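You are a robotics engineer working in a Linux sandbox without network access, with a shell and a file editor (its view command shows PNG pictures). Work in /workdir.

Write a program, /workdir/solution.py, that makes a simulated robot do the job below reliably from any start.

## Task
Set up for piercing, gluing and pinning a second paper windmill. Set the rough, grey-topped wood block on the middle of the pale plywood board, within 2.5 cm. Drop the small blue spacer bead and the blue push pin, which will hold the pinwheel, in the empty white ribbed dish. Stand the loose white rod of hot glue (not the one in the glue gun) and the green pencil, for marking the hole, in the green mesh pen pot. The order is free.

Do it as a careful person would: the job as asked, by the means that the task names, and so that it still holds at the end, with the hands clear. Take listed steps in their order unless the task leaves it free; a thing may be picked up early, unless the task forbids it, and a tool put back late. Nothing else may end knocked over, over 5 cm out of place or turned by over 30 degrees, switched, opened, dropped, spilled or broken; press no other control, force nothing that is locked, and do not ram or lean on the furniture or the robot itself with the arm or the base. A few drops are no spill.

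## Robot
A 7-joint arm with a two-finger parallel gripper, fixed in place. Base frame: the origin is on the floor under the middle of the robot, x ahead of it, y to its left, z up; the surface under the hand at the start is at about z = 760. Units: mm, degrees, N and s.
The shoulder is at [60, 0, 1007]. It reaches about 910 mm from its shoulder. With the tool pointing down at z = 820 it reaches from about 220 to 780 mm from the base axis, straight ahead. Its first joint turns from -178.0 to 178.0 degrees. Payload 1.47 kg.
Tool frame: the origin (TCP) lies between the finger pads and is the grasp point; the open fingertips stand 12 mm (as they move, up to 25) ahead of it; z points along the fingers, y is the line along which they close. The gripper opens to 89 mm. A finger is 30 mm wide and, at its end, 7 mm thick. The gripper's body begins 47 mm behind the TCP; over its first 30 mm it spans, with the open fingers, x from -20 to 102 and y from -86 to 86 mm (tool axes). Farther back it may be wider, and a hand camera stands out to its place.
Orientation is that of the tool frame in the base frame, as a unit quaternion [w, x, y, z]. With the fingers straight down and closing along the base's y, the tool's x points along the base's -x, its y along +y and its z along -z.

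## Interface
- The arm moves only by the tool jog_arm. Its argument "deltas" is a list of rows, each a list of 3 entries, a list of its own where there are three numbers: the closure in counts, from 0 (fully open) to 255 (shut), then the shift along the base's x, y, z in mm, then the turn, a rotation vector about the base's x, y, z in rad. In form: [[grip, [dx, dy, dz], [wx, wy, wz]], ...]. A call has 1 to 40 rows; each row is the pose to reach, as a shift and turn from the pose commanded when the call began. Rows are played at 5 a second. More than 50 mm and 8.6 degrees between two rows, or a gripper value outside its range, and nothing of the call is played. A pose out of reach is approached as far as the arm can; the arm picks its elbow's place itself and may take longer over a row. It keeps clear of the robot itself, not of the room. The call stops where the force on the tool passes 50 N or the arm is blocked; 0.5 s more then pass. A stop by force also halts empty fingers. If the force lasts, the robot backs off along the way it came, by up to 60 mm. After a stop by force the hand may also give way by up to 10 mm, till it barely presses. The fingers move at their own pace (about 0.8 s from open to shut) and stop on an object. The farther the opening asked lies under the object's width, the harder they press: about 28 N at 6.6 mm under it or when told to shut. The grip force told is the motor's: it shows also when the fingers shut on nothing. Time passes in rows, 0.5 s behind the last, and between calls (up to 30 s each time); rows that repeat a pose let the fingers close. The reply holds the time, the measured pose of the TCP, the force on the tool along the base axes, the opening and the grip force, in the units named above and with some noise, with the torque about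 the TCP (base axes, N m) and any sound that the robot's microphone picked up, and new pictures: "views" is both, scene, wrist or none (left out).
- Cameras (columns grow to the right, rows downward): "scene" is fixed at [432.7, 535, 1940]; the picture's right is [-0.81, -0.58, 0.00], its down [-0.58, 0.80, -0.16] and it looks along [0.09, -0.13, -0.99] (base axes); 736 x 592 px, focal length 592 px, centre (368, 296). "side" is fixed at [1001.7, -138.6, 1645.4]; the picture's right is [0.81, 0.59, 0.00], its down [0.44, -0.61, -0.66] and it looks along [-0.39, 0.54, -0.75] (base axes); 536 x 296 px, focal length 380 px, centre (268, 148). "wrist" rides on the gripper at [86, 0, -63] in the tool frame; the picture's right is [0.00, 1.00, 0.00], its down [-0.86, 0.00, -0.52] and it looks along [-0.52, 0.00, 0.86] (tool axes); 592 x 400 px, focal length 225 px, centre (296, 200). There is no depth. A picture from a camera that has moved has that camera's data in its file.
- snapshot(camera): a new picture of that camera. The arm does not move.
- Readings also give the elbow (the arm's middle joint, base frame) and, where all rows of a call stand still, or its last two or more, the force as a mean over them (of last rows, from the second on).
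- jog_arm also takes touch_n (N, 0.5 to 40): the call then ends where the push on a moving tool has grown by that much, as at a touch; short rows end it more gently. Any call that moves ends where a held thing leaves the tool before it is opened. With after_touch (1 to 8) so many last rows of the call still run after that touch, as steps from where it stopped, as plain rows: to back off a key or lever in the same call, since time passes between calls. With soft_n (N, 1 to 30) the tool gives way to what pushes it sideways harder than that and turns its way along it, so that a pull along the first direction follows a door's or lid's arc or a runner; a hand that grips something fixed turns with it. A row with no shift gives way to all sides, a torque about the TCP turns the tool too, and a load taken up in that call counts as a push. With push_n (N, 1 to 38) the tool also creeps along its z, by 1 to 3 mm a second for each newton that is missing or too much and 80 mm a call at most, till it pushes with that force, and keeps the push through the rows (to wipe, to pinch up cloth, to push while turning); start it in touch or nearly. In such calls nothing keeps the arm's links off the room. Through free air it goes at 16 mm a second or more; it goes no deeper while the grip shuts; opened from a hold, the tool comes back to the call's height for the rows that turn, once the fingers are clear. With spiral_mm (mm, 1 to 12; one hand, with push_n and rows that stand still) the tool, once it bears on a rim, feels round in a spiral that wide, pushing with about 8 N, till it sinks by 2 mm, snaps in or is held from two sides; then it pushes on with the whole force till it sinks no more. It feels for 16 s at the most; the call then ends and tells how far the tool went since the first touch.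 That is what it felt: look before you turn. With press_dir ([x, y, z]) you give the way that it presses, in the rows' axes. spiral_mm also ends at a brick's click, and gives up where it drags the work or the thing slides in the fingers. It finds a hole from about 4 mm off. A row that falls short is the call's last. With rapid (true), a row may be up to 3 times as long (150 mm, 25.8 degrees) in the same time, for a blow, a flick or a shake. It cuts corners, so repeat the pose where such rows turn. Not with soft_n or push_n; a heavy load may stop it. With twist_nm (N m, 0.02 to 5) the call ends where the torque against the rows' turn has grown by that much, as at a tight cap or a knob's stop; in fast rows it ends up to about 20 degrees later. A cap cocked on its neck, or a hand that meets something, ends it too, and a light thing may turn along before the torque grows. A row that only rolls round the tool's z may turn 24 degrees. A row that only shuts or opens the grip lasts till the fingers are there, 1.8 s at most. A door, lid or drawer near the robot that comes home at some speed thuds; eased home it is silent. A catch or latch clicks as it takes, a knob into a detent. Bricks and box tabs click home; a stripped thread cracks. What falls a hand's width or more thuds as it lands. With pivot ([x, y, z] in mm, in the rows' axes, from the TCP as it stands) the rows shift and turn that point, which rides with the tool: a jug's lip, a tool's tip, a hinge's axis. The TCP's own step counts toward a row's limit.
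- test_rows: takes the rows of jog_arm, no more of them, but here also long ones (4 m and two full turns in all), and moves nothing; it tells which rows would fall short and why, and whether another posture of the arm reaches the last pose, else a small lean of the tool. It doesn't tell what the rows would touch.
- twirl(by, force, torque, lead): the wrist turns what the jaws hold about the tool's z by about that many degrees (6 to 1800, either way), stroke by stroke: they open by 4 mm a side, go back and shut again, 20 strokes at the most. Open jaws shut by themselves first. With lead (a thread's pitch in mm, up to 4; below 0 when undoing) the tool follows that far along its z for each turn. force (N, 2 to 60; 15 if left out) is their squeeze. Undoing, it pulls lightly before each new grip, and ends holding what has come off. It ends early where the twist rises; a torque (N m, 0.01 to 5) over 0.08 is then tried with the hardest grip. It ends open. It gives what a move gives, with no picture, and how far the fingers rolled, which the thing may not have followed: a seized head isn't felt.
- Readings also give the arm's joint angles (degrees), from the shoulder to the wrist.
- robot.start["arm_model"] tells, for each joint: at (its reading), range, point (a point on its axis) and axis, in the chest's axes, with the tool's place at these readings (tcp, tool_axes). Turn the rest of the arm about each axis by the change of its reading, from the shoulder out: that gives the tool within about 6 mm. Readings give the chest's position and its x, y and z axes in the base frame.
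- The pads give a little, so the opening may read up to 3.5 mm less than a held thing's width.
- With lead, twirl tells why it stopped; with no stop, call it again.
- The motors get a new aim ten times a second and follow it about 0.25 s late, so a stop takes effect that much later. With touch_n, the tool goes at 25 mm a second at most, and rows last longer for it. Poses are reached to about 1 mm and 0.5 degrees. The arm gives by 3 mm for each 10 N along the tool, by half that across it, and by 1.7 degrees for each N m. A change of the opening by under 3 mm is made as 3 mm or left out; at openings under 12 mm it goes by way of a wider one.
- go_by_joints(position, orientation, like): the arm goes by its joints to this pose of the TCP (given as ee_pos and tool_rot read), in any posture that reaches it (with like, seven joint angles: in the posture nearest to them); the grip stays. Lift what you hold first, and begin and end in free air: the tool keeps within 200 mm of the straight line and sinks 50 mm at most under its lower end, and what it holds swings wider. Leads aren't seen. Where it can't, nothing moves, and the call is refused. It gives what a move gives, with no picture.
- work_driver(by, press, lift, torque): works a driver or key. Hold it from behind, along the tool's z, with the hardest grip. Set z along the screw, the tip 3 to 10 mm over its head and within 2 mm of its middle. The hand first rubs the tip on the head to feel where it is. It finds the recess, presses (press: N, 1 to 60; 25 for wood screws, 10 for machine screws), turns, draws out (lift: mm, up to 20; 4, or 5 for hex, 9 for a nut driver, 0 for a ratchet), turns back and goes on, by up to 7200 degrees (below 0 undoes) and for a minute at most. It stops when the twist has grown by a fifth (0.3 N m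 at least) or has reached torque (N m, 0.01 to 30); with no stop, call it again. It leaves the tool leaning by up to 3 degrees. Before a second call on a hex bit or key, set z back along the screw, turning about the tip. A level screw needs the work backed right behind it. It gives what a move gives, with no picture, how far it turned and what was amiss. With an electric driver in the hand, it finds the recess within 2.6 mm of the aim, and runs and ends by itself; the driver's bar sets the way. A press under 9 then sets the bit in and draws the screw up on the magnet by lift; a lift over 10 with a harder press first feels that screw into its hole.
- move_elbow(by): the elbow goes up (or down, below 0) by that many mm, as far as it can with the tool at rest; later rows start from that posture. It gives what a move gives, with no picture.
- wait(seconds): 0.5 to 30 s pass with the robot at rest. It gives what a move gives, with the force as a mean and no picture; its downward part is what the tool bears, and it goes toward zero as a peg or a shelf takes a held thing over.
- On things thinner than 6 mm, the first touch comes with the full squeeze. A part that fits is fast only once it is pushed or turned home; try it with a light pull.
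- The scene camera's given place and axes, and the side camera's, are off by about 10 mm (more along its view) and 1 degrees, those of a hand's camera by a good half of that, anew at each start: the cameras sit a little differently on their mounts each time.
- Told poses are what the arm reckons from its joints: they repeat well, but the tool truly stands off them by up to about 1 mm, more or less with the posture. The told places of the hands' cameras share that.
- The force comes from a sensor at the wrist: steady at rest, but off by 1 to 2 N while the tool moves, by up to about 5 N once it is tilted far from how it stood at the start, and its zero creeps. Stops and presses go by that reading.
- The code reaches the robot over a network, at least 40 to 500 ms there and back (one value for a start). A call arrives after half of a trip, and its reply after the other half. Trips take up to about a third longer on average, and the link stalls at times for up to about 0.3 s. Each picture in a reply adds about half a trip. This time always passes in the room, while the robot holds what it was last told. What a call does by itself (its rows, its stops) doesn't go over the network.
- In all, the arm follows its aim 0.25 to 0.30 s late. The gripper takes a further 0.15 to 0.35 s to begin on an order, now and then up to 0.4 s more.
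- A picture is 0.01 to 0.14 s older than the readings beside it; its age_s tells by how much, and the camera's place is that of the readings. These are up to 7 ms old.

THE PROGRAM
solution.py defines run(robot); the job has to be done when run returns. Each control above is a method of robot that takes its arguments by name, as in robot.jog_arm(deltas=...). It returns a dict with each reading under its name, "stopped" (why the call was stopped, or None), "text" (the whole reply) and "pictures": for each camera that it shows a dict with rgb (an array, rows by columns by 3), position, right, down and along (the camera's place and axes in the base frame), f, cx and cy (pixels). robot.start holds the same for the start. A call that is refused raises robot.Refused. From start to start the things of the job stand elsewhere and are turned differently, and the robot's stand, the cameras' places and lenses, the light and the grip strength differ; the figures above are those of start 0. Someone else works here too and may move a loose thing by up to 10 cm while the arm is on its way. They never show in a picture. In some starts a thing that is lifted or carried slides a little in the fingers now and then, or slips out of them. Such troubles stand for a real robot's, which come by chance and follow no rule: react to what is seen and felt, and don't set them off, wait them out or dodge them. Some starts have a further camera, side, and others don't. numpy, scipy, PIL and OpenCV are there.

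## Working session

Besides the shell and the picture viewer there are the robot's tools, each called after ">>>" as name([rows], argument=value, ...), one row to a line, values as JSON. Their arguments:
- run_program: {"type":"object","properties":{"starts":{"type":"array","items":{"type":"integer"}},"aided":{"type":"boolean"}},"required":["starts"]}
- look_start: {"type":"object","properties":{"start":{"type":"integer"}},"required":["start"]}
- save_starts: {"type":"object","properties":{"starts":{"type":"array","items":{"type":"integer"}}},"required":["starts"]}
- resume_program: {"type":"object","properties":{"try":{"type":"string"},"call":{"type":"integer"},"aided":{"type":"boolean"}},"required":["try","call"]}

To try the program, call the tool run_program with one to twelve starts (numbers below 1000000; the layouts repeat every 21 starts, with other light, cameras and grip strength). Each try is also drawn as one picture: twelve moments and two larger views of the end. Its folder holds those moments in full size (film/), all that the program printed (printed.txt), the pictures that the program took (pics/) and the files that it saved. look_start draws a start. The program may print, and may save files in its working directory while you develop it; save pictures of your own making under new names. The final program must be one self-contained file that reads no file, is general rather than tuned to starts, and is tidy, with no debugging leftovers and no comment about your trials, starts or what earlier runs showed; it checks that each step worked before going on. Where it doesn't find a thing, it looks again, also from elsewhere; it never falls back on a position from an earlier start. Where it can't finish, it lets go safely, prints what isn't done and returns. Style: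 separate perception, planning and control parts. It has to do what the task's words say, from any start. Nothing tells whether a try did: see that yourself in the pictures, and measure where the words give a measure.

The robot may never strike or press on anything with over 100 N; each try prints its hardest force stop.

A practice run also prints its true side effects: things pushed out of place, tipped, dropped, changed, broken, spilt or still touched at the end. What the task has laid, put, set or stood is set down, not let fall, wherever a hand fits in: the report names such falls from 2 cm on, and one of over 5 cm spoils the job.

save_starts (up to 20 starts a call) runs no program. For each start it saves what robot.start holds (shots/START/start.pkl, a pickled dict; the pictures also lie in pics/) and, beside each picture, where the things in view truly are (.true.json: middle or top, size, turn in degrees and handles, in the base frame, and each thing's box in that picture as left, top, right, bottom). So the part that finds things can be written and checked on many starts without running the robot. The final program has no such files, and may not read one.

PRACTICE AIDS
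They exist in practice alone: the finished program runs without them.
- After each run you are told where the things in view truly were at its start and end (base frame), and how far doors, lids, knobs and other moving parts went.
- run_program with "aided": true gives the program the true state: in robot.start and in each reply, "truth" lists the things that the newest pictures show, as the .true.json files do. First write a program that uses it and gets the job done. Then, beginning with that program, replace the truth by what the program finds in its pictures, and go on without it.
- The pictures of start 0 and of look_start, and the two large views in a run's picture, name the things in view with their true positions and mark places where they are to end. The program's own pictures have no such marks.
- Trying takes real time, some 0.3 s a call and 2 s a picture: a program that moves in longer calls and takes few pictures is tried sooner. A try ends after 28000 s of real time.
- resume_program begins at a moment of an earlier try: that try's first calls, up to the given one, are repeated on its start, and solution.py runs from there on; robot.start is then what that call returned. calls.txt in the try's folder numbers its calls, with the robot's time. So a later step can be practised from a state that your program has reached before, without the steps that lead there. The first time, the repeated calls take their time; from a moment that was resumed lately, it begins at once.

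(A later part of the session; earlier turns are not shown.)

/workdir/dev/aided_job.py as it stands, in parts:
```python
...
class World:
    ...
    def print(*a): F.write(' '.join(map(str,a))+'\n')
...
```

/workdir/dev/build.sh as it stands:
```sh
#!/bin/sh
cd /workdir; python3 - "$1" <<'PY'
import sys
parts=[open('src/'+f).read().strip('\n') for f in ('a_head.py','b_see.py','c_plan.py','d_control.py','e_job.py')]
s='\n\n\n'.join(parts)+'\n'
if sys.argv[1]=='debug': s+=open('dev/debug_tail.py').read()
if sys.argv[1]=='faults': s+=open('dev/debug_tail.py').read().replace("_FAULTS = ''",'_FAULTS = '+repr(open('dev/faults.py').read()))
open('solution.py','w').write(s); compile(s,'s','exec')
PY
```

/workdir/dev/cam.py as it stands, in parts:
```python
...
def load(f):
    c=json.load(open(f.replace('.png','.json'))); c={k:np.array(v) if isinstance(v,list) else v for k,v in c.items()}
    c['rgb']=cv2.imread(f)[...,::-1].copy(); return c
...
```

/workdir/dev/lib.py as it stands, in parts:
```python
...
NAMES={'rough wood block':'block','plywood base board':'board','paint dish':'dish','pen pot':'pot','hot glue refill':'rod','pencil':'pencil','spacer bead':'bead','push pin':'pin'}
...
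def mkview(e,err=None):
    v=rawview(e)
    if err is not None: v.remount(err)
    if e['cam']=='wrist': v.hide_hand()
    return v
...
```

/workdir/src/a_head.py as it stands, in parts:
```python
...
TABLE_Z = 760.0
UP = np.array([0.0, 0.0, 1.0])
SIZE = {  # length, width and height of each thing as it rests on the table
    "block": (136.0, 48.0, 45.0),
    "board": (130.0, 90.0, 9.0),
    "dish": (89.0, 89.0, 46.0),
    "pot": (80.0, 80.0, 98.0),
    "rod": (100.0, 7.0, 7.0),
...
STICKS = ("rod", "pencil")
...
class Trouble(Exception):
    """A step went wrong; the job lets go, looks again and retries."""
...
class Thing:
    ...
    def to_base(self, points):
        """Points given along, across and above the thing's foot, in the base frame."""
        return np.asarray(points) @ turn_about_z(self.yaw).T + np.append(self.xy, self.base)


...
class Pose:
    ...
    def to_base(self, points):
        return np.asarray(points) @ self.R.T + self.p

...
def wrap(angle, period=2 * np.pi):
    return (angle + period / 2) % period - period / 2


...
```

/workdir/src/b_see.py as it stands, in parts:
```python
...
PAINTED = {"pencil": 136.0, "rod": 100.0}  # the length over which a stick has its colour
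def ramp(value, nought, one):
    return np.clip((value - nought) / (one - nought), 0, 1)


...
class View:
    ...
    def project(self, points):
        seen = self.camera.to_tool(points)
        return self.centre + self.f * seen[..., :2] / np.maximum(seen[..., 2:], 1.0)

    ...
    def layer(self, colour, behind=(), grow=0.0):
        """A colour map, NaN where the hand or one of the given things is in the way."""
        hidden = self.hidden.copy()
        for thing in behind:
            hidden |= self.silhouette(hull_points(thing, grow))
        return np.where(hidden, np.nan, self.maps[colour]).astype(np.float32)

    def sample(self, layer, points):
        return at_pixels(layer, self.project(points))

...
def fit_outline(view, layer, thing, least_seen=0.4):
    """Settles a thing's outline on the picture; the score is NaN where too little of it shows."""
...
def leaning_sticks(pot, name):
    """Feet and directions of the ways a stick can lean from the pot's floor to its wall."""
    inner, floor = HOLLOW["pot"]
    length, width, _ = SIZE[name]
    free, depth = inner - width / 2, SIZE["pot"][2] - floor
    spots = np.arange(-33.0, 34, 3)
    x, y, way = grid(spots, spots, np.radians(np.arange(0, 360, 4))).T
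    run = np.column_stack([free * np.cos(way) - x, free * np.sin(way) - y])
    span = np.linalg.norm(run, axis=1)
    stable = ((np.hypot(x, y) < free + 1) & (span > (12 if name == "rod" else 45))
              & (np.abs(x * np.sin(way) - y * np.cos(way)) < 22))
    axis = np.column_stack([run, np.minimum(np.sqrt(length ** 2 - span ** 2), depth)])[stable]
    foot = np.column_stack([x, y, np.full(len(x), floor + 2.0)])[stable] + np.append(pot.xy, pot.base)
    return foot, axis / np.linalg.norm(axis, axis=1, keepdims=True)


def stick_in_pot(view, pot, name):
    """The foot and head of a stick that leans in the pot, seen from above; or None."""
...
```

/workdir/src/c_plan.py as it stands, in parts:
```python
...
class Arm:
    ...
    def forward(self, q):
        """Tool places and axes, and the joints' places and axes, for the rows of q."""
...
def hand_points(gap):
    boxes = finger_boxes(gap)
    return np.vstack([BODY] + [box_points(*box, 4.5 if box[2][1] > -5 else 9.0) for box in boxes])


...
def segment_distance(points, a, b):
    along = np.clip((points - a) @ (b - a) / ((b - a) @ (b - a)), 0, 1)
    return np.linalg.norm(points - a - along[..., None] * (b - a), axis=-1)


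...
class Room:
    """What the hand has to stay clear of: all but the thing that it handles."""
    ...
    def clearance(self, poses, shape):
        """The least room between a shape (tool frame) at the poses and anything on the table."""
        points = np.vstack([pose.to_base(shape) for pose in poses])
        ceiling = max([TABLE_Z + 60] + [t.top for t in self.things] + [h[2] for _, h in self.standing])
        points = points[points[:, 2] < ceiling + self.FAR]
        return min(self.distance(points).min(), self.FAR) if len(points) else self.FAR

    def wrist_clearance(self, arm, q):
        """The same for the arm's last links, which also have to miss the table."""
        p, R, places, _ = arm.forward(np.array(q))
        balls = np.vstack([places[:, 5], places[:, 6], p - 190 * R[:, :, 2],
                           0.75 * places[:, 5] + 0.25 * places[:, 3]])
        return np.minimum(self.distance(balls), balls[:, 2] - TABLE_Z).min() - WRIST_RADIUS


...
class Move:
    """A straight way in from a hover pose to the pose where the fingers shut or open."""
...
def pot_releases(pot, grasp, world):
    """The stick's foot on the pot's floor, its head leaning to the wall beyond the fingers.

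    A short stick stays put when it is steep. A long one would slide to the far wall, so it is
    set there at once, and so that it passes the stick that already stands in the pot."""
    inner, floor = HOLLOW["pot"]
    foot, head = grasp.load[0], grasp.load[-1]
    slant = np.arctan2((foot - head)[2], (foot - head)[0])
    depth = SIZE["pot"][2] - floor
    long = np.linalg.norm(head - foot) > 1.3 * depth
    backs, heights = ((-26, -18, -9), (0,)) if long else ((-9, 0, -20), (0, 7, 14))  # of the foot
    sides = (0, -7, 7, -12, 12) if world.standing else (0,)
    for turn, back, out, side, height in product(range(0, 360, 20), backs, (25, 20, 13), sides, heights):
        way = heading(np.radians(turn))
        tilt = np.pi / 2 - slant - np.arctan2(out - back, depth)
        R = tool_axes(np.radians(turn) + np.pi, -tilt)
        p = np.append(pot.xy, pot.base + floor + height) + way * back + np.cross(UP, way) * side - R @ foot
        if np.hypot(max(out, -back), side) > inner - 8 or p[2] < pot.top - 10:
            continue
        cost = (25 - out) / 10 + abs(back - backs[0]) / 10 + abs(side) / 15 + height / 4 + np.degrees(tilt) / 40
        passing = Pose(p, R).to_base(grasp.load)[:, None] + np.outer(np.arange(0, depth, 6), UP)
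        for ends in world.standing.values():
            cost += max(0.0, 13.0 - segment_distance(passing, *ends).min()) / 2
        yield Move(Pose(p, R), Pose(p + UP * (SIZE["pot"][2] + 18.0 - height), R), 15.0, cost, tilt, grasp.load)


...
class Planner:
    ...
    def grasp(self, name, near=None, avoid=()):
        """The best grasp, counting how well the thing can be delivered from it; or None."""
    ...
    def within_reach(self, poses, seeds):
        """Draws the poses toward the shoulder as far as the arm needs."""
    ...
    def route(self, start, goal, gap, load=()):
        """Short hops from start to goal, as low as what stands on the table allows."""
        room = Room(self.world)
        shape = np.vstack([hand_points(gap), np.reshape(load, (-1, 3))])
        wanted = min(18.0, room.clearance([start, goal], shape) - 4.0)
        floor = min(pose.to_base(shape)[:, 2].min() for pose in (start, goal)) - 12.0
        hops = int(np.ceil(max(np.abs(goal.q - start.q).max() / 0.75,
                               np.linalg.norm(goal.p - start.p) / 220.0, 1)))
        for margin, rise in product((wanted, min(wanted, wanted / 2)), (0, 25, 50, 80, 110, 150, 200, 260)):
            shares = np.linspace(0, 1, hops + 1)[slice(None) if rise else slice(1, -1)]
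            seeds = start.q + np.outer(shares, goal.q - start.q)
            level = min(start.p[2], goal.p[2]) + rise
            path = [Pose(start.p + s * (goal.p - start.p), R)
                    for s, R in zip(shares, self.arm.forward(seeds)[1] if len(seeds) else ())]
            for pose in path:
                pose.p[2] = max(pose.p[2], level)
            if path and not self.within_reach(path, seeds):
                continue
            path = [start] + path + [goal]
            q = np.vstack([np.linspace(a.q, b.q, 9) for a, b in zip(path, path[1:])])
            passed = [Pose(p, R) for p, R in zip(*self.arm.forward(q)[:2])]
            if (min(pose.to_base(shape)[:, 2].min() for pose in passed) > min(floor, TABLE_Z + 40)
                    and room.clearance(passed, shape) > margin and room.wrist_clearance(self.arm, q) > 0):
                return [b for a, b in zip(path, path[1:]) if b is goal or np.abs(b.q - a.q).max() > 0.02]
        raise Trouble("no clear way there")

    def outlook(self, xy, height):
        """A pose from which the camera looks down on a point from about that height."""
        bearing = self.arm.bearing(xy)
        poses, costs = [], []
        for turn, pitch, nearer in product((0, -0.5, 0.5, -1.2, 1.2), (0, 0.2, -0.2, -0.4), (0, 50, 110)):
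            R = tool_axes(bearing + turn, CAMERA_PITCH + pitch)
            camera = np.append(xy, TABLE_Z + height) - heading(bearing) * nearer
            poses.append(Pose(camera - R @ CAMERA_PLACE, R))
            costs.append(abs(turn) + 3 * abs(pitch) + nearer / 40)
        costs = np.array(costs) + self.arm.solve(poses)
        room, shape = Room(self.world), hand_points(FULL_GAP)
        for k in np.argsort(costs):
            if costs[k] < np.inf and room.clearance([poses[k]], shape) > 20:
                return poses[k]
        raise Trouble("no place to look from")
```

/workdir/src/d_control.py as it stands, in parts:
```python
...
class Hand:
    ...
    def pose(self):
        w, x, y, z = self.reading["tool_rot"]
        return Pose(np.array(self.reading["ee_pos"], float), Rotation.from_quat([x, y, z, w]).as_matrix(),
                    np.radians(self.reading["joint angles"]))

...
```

```bash
cd /workdir && cp -r src src_v14 && python3 - <<'P'
import re
def sub(f,a,b):
    s=open(f).read(); assert s.count(a)==1,(f,a,s.count(a)); open(f,'w').write(s.replace(a,b))
sub('src/b_see.py','(span > (12 if name == "rod" else 45))','(span > (12 if name == "rod" else 20))')
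sub('src/c_plan.py','''        for ends in world.standing.values():
            cost += max(0.0, 13.0 - segment_distance(passing, *ends).min()) / 2
        yield Move(Pose(p, R), Pose(p + UP * (SIZE["pot"][2] + 18.0 - height), R), 15.0, cost, tilt, grasp.load)
''','''        for low, high in world.standing.values():
            cost += max(0.0, 13.0 - segment_distance(passing, low, high).min()) / 2
            cost += 2.0 * ramp(abs(wrap(np.radians(turn) - np.arctan2(*(high - low)[1::-1]), np.pi)), 0.7, 0.2)
        yield Move(Pose(p, R), Pose(p + UP * (SIZE["pot"][2] + 28.0 - height), R), 15.0, cost, tilt, grasp.load)
''')
sub('src/c_plan.py','''    set there at once, and so that it passes the stick that already stands in the pot."""''','''    set there at once, and so that it crosses and passes the stick that already stands there."""''')
sub('src/c_plan.py','''        wanted = min(18.0, room.clearance([start, goal], shape) - 4.0)
        floor = min(pose.to_base(shape)[:, 2].min() for pose in (start, goal)) - 12.0
        hops = int(np.ceil(max(np.abs(goal.q - start.q).max() / 0.75,
                               np.linalg.norm(goal.p - start.p) / 220.0, 1)))
        for margin, rise in product((wanted, min(wanted, wanted / 2)), (0, 25, 50, 80, 110, 150, 200, 260)):
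''','''        ends = [(pose.p[:2], room.clearance([pose], shape) - 4.0) for pose in (start, goal)]
        floor = min(pose.to_base(shape)[:, 2].min() for pose in (start, goal)) - 12.0
        hops = int(np.ceil(max(np.abs(goal.q - start.q).max() / 0.75,
                               np.linalg.norm(goal.p - start.p) / 220.0, 1)))

        def clear(pose, margin):
            """Less than the margin will do only near an end that has less itself."""
            wanted = min(margin, *(spare + 0.3 * np.linalg.norm(pose.p[:2] - xy) for xy, spare in ends))
            return room.clearance([pose], shape) > wanted and pose.to_base(shape)[:, 2].min() > min(floor, TABLE_Z + 40)

        margins = (40.0, 18.0, 6.0) if len(load) > 1 else (18.0, 6.0)  # a long load may sag in the fingers
        for margin, rise in product(margins, (0, 25, 50, 80, 110, 150, 200, 260)):
''')
sub('src/c_plan.py','''            if (min(pose.to_base(shape)[:, 2].min() for pose in passed) > min(floor, TABLE_Z + 40)
                    and room.clearance(passed, shape) > margin and room.wrist_clearance(self.arm, q) > 0):
''','''            if all(clear(pose, margin) for pose in passed) and room.wrist_clearance(self.arm, q) > 0:
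''')
P
awk 'length>120{print FILENAME": "FNR}' src/*.py; sed -n '/def route/,/no clear way/p' src/c_plan.py
```

```text
    def route(self, start, goal, gap, load=()):
        """Short hops from start to goal, as low as what stands on the table allows."""
        room = Room(self.world)
        shape = np.vstack([hand_points(gap), np.reshape(load, (-1, 3))])
        ends = [(pose.p[:2], room.clearance([pose], shape) - 4.0) for pose in (start, goal)]
        floor = min(pose.to_base(shape)[:, 2].min() for pose in (start, goal)) - 12.0
        hops = int(np.ceil(max(np.abs(goal.q - start.q).max() / 0.75,
                               np.linalg.norm(goal.p - start.p) / 220.0, 1)))

        def clear(pose, margin):
            """Less than the margin will do only near an end that has less itself."""
            wanted = min(margin, *(spare + 0.3 * np.linalg.norm(pose.p[:2] - xy) for xy, spare in ends))
            return room.clearance([pose], shape) > wanted and pose.to_base(shape)[:, 2].min() > min(floor, TABLE_Z + 40)

        margins = (40.0, 18.0, 6.0) if len(load) > 1 else (18.0, 6.0)  # a long load may sag in the fingers
        for margin, rise in product(margins, (0, 25, 50, 80, 110, 150, 200, 260)):
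            shares = np.linspace(0, 1, hops + 1)[slice(None) if rise else slice(1, -1)]
            seeds = start.q + np.outer(shares, goal.q - start.q)
            level = min(start.p[2], goal.p[2]) + rise
            path = [Pose(start.p + s * (goal.p - start.p), R)
                    for s, R in zip(shares, self.arm.forward(seeds)[1] if len(seeds) else ())]
            for pose in path:
                pose.p[2] = max(pose.p[2], level)
            if path and not self.within_reach(path, seeds):
                continue
            path = [start] + path + [goal]
            q = np.vstack([np.linspace(a.q, b.q, 9) for a, b in zip(path, path[1:])])
            passed = [Pose(p, R) for p, R in zip(*self.arm.forward(q)[:2])]
            if all(clear(pose, margin) for pose in passed) and room.wrist_clearance(self.arm, q) > 0:
                return [b for a, b in zip(path, path[1:]) if b is goal or np.abs(b.q - a.q).max() > 0.02]
        raise Trouble("no clear way there")
```

```bash
cd /workdir && python3 - <<'P'
s=open('src/c_plan.py').read()
a=s.index('    def route(self'); b=s.index('    def outlook(self')
new='''    def poses_at(self, q):
        return [Pose(p, R) for p, R in zip(*self.arm.forward(q)[:2])]

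    def arch(self, start, goal, rise):
        """Poses a short hop apart that keep that much over the lower end; None if out of reach."""
        hops = int(np.ceil(max(np.abs(goal.q - start.q).max() / 0.75, np.linalg.norm(goal.p - start.p) / 220.0, 1)))
        shares = np.linspace(0, 1, hops + 1)[slice(None) if rise else slice(1, -1)]
        if not len(shares):
            return [start, goal]
        seeds = start.q + np.outer(shares, goal.q - start.q)
        path = [Pose(start.p + s * (goal.p - start.p), R) for s, R in zip(shares, self.arm.forward(seeds)[1])]
        for pose in path:
            pose.p[2] = max(pose.p[2], min(start.p[2], goal.p[2]) + rise)
        return [start] + path + [goal] if self.within_reach(path, seeds) else None

    def route(self, start, goal, gap, load=()):
        """Short hops from start to goal, as low as what stands on the table allows."""
        room = Room(self.world)
        shape = np.vstack([hand_points(gap), np.reshape(load, (-1, 3))])
        ends = [(pose, room.clearance([pose], shape) - 4.0) for pose in self.poses_at(np.array([start.q, goal.q]))]
        floor = min(TABLE_Z + 40.0, *(end.to_base(shape)[:, 2].min() - 12.0 for end, _ in ends))

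        def clear(pose, margin):
            """Less than the margin will do only near an end that has less itself."""
            wanted = min(margin, *(spare + 0.3 * np.linalg.norm((pose.p - end.p)[:2]) for end, spare in ends))
            return pose.to_base(shape)[:, 2].min() > floor and room.clearance([pose], shape) > wanted

        margins = (40.0, 18.0, 8.0, 2.0) if len(load) > 1 else (18.0, 8.0, 2.0)  # a long load may sag
        for margin, rise in product(margins, (0, 25, 50, 80, 110, 150, 200, 260)):
            path = self.arch(start, goal, rise)
            if path:
                q = np.vstack([np.linspace(a.q, b.q, 9) for a, b in zip(path, path[1:])])
                if all(clear(pose, margin) for pose in self.poses_at(q)) and room.wrist_clearance(self.arm, q) > 0:
                    return [b for a, b in zip(path, path[1:]) if b is goal or np.abs(b.q - a.q).max() > 0.02]
        raise Trouble("no clear way there")

'''
open('src/c_plan.py','w').write(s[:a]+new+s[b:])
P
awk 'length>120{print FILENAME": "FNR}' src/*.py
cat > dev/case6.py <<'P'
# stick_in_pot on the logged inspect pictures: false pencil after the rod, missed sticks after the pencil
import sys; sys.path.insert(0,'dev')
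from lib import *
for f in sorted(glob.glob('runs/01[1-4]*/log.pkl')):
    L=pickle.load(open(f,'rb')); out=[]
    for k,e in enumerate(L):
        if 'inspect' not in e['tag']: continue
        T={NAMES.get(t['name']):t for t in e['truth'] if np.hypot(t['centre'][0]-60,t['centre'][1])<900}
        if 'pot' not in T: continue
        v=mkview(e,e['mount']); c=np.array(T['pot']['centre'][:2])
        if np.linalg.norm(v.camera.p[:2]-c)>130 or abs(v.camera.p[2]-760-330)>5: continue
        pot=Thing('pot',c); pot=fit_outline(v,v.layer('green'),pot)
        s=''
        for n in STICKS:
            tr=n in T and np.linalg.norm(np.array(T[n]['centre'][:2])-c)<36
            got=stick_in_pot(v,pot,n) is not None
            s+=('.' if tr==got else ('F' if got else 'M'))
        out.append(s)
    print(f[5:-8],out)
P
python3 dev/case6.py
```

```text
011_start13 []
011_start19 ['..', '.F']
011_start2 ['..', '..', '..']
011_start21 []
011_start23 []
011_start3 ['..', '..', '..']
011_start6 []
011_start8 []
012_start25 []
012_start26 ['..', '..', '..']
012_start27 ['..', '..', '..']
012_start28 []
012_start29 ['..', '..', '..']
012_start30 ['..', '..']
013_start30 ['..', '..', '..']
013_start31 []
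013_start32 []
013_start33 []
013_start34 ['..', '..', '..']
013_start35 []
014_start36 []
014_start37 ['..', '..', '..']
014_start38 []
014_start39 []
014_start40 ['..', '..', '..']
014_start41 ['..', '..', '..']
014_start42 []
014_start43 []
014_start44 []
014_start45 []
014_start46 ['..', '..', '..']
014_start47 ['..', '..', '..']
```

```bash
cd /workdir && sed -i 's/abs(v.camera.p\[2\]-760-330)>5/abs(v.told.p[2]-760-330)>22/' dev/case6.py && python3 dev/case6.py; grep -n "inspect\|PRINT" runs/011_start19/dbg.txt | cut -c1-220 | tail -20
```

```text
011_start13 ['..', '..', '..']
011_start19 ['..', '.F']
011_start2 ['..', '..', '..']
011_start21 ['..', '..', '..']
011_start23 ['..', '..', '..']
011_start3 ['..', '..', '..']
011_start6 ['..', '..', '..']
011_start8 ['..', '..', '..']
012_start25 ['..', '..', '..']
012_start26 ['..', '..', '..']
012_start27 ['..', '..', '..']
012_start28 ['..', '..', '..', '..']
012_start29 ['..', '..', '..']
012_start30 ['..', '..', '..']
013_start30 ['..', '..', '..']
013_start31 ['..', '..', '..']
013_start32 ['..', '..', '..', '..', '..', '..', '..']
013_start33 ['..', '..', '..']
013_start34 ['..', '..', '..']
013_start35 ['..', '..', '..', '..', '..', '..', '..']
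014_start36 ['..', '..', '..']
014_start37 ['..', '..', '..']
014_start38 ['..', '..', '..']
014_start39 ['..', '..', '..']
014_start40 ['..', '..', '..']
014_start41 ['..', '..', '..']
014_start42 ['..', '..', '..']
014_start43 ['..', '.M', '..', '..']
014_start44 ['..', '..', '..']
014_start45 ['..', '..', '..']
014_start46 ['..', '..', '..']
014_start47 ['..', '..', '..']
13:  62.9 inspect#7 dish ['bead'] [(104, 1.0)]  
25: 100.2 inspect#11 dish ['bead', 'pin'] [(111, 1.1), (77, 2.4)]  
30: 110.3 PRINT block: the block is not where it was
38: 151.4 PRINT block: it slipped out of the fingers
51: 213.2 inspect#24 board ['bead', 'block', 'pin']   [-2.0, -4.0, 27.0]
63: 263.1 inspect#28 pot ['bead', 'block', 'pin', 'rod']  [('rod', [-3.4, 1.4, -0.2], 24, 21)] 
71: 285.8 PRINT pencil: it slipped out of the fingers
80: 331.9 PRINT pencil: it slipped out of the fingers
84: 346.3 PRINT pencil: no way to get at the pencil
87: 359.2 PRINT pencil: no way to get at the pencil
90: 372.2 PRINT pencil: no way to get at the pencil
93: 384.9 PRINT pencil: no way to get at the pencil
95: 393.8 inspect#48 dish ['bead', 'block', 'pin', 'rod'] [(111, 1.0), (69, 2.6)]  
96: 393.8 PRINT board: the board was not found
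98: 399.5 inspect#49 pot ['bead', 'block', 'pin', 'rod']  [('rod', [-3.0, 2.0, -0.2], 24, 21)] 
99: 399.5 PRINT Not done: the pencil was not seen at its place (pot).
```

```bash
cd /workdir && cat > dev/case7.py <<'P'
import sys; sys.path.insert(0,'dev')
from lib import *
from PIL import Image
ims=[]
for run,k in (('011_start19',49),('014_start43',None)):
    L=pickle.load(open(f'runs/{run}/log.pkl','rb'))
    ks=[k] if k else [i for i,e in enumerate(L) if 'inspect' in e['tag'] and 'pencil' in e['tag']][:2]
    for k in ks:
        e=L[k]; T={NAMES.get(t['name']):t for t in e['truth'] if np.hypot(t['centre'][0]-60,t['centre'][1])<900}
        v=mkview(e,e['mount']); c=np.array(T['pot']['centre'][:2]); pot=fit_outline(v,v.layer('green'),Thing('pot',c))
        print(run,k,e['tag'],T['pot']['centre'],{n:(T[n]['centre'],T[n].get('tilt')) for n in STICKS if n in T},stick_in_pot(v,pot,'pencil'),v.camera.p)
        px=v.project(pot.middle).astype(int); im=e['pic']['rgb'][max(px[1]-80,0):px[1]+80,px[0]-80:px[0]+80]
        ims.append(cv2.resize(im,(480,480),interpolation=cv2.INTER_CUBIC))
Image.fromarray(np.hstack(ims)).save('view/a.png')
P
python3 dev/case7.py
```

```text
011_start19 49 review inspect pencil [790.0, 58.0, 809.0] {'rod': ([799.0, 45.0, 812.0], 21), 'pencil': ([755.0, 169.0, 764.0], 36)} (array([758.2,  54.8, 766. ]), array([766.21317433,  97.92246366, 932.31368604])) [ 782.88781553   53.4004405  1086.42436969]
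014_start43 38 inspect pencil [738.0, 95.0, 809.0] {'rod': ([740.0, 110.0, 812.0], 22), 'pencil': ([763.0, 79.0, 848.0], 90)} None [ 737.15023449   97.27498592 1076.70376123]
014_start43 51 inspect pencil [738.0, 95.0, 809.0] {'rod': ([740.0, 110.0, 812.0], 22), 'pencil': ([763.0, 79.0, 848.0], 90)} (array([743.3,  92. , 766. ]), array([782.54666352,  71.45548136, 932.19753956])) [ 728.06368965  104.46139681 1077.29679619]
```

View /workdir/view/a.png

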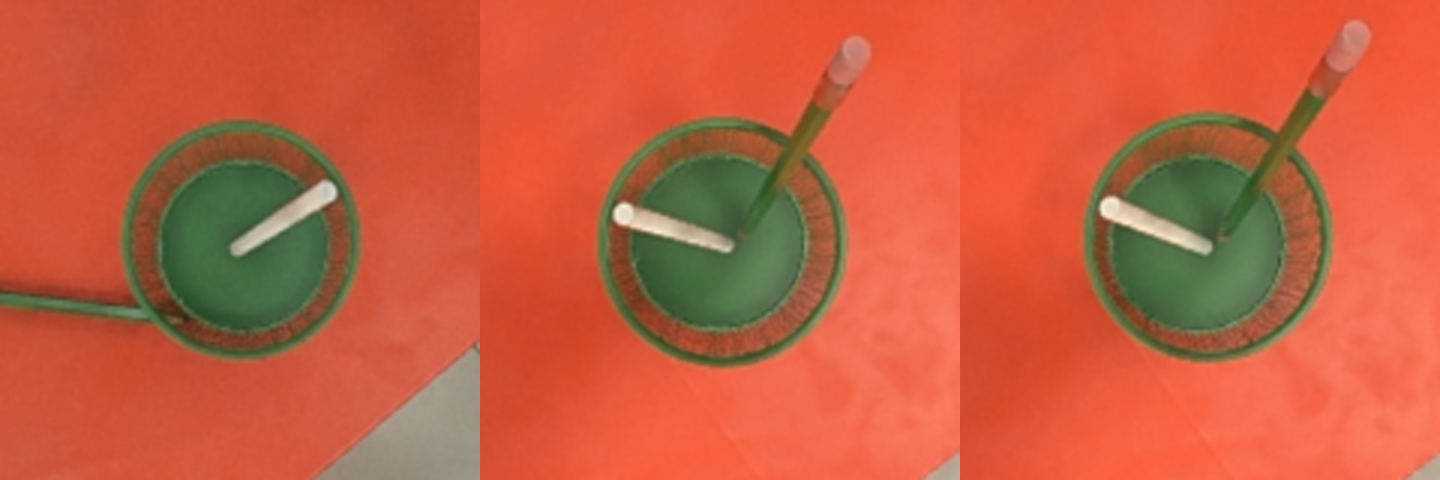

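```bash
cd /workdir && cat > dev/case8.py <<'P'
import sys; sys.path.insert(0,'dev')
from lib import *
def score(view,pot,layer):
    name='pencil'
    foot, axis = leaning_sticks(pot, name); length = SIZE[name][0]
    stations = np.linspace((pot.top - foot[:, 2]) / axis[:, 2] + 14, (length + PAINTED[name]) / 2, 12).T
    spine = foot[:, None] + stations[..., None] * axis[:, None]
    aside = np.cross(axis[:, None], spine - view.camera.p)
    aside *= 7.0 / np.linalg.norm(aside, axis=-1, keepdims=True)
    on, left, right = (view.sample(layer, spine + step) for step in (0, aside, -aside))
    contrast = np.nan_to_num(on - (left + right) / 2 - 0.25 * np.abs(left - right)).mean(1)
    shown = np.linalg.norm(view.project(spine[:, -1]) - view.project(spine[:, 0]), axis=1)
    k = np.argmax((contrast - 0.3) * (shown + 5.0))
    return round(float(contrast[k]),2),round(shown[k])
R=[]
for f in sorted(glob.glob('runs/01[1-4]*/log.pkl')):
    L=pickle.load(open(f,'rb'))
    for k,e in enumerate(L):
        if 'inspect' not in e['tag']: continue
        T={NAMES.get(t['name']):t for t in e['truth'] if np.hypot(t['centre'][0]-60,t['centre'][1])<900}
        if 'pot' not in T: continue
        v=mkview(e,e['mount']); c=np.array(T['pot']['centre'][:2])
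        if np.linalg.norm(v.camera.p[:2]-c)>130 or abs(v.told.p[2]-760-330)>22: continue
        pot=fit_outline(v,v.layer('green'),Thing('pot',c))
        tr='pencil' in T and np.linalg.norm(np.array(T['pencil']['centre'][:2])-c)<36
        g,n=v.layer('green'),v.layer('not cloth')
        R.append((f[5:-8],k,tr,score(v,pot,g),score(v,pot,np.sqrt(g)),score(v,pot,n),score(v,pot,np.sqrt(g*n))))
for j in (3,4,5,6):
    print(j,'present',sorted((r[j],r[0][4:]) for r in R if r[2])[:5]); print('  absent',sorted(((r[j],r[0][4:]) for r in R if not r[2]),reverse=True)[:5])
P
python3 dev/case8.py
```

```text
3 present [((0.34, 25), 'start43'), ((0.44, 27), 'start43'), ((0.52, 30), 'start43'), ((0.7, 20), 'start45'), ((0.7, 20), 'start45')]
  absent [((0.84, 22), 'start19'), ((0.17, 18), 'start39'), ((0.16, 19), 'start40'), ((0.16, 16), 'start23'), ((0.15, 18), 'start6')]
4 present [((0.45, 25), 'start43'), ((0.53, 27), 'start43'), ((0.57, 32), 'start43'), ((0.69, 20), 'start45'), ((0.69, 24), 'start38')]
  absent [((0.82, 22), 'start19'), ((0.21, 24), 'start30'), ((0.19, 17), 'start23'), ((0.16, 18), 'start6'), ((0.16, 17), 'start31')]
5 present [((0.56, 21), 'start34'), ((0.56, 22), 'start34'), ((0.64, 30), 'start43'), ((0.64, 31), 'start43'), ((0.68, 33), 'start43')]
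  absent [((0.94, 27), 'start30'), ((0.93, 27), 'start30'), ((0.8, 25), 'start19'), ((0.3, 25), 'start41'), ((0.23, 23), 'start28')]
6 present [((0.45, 25), 'start43'), ((0.53, 27), 'start43'), ((0.57, 32), 'start43'), ((0.68, 25), 'start2'), ((0.69, 20), 'start45')]
  absent [((0.83, 22), 'start19'), ((0.19, 24), 'start30'), ((0.18, 17), 'start23'), ((0.16, 18), 'start6'), ((0.16, 17), 'start31')]
```

```bash
cd /workdir && python3 - <<'P'
def sub(f,a,b):
    s=open(f).read(); assert s.count(a)==1,(f,a,s.count(a)); open(f,'w').write(s.replace(a,b))
sub('src/b_see.py','''    k = np.argmax((contrast - 0.3) * (shown + 5.0))
    return (foot[k], foot[k] + length * axis[k]) if contrast[k] > 0.4 and shown[k] > 8.0 else None
''','''    least = 0.4 if name == "rod" else 0.28  # a steep pencil mirrors the cloth
    k = np.argmax((contrast - 0.75 * least) * (shown + 5.0))
    return (foot[k], foot[k] + length * axis[k]) if contrast[k] > least and shown[k] > 8.0 else None
''')
P
python3 dev/case6.py | grep "F\|M"; time python3 dev/perturb.py 1; dev/build.sh debug
```

```text
011_start19 ['..', '.F']
bead 14 [0.3  1.48 1.9 ] none: [] high: []
pin 11 [0.2 0.3 1.2] none: [] high: []
block 21 [0.5 4.2 5.8] none: [] high: []
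rod 21 [4.2 4.9 9.1] none: [] high: []
pencil 21 [1.8 2.8 3. ] none: [] high: []
real	1m16.883s
user	2m29.554s
sys	0m0.235s
```

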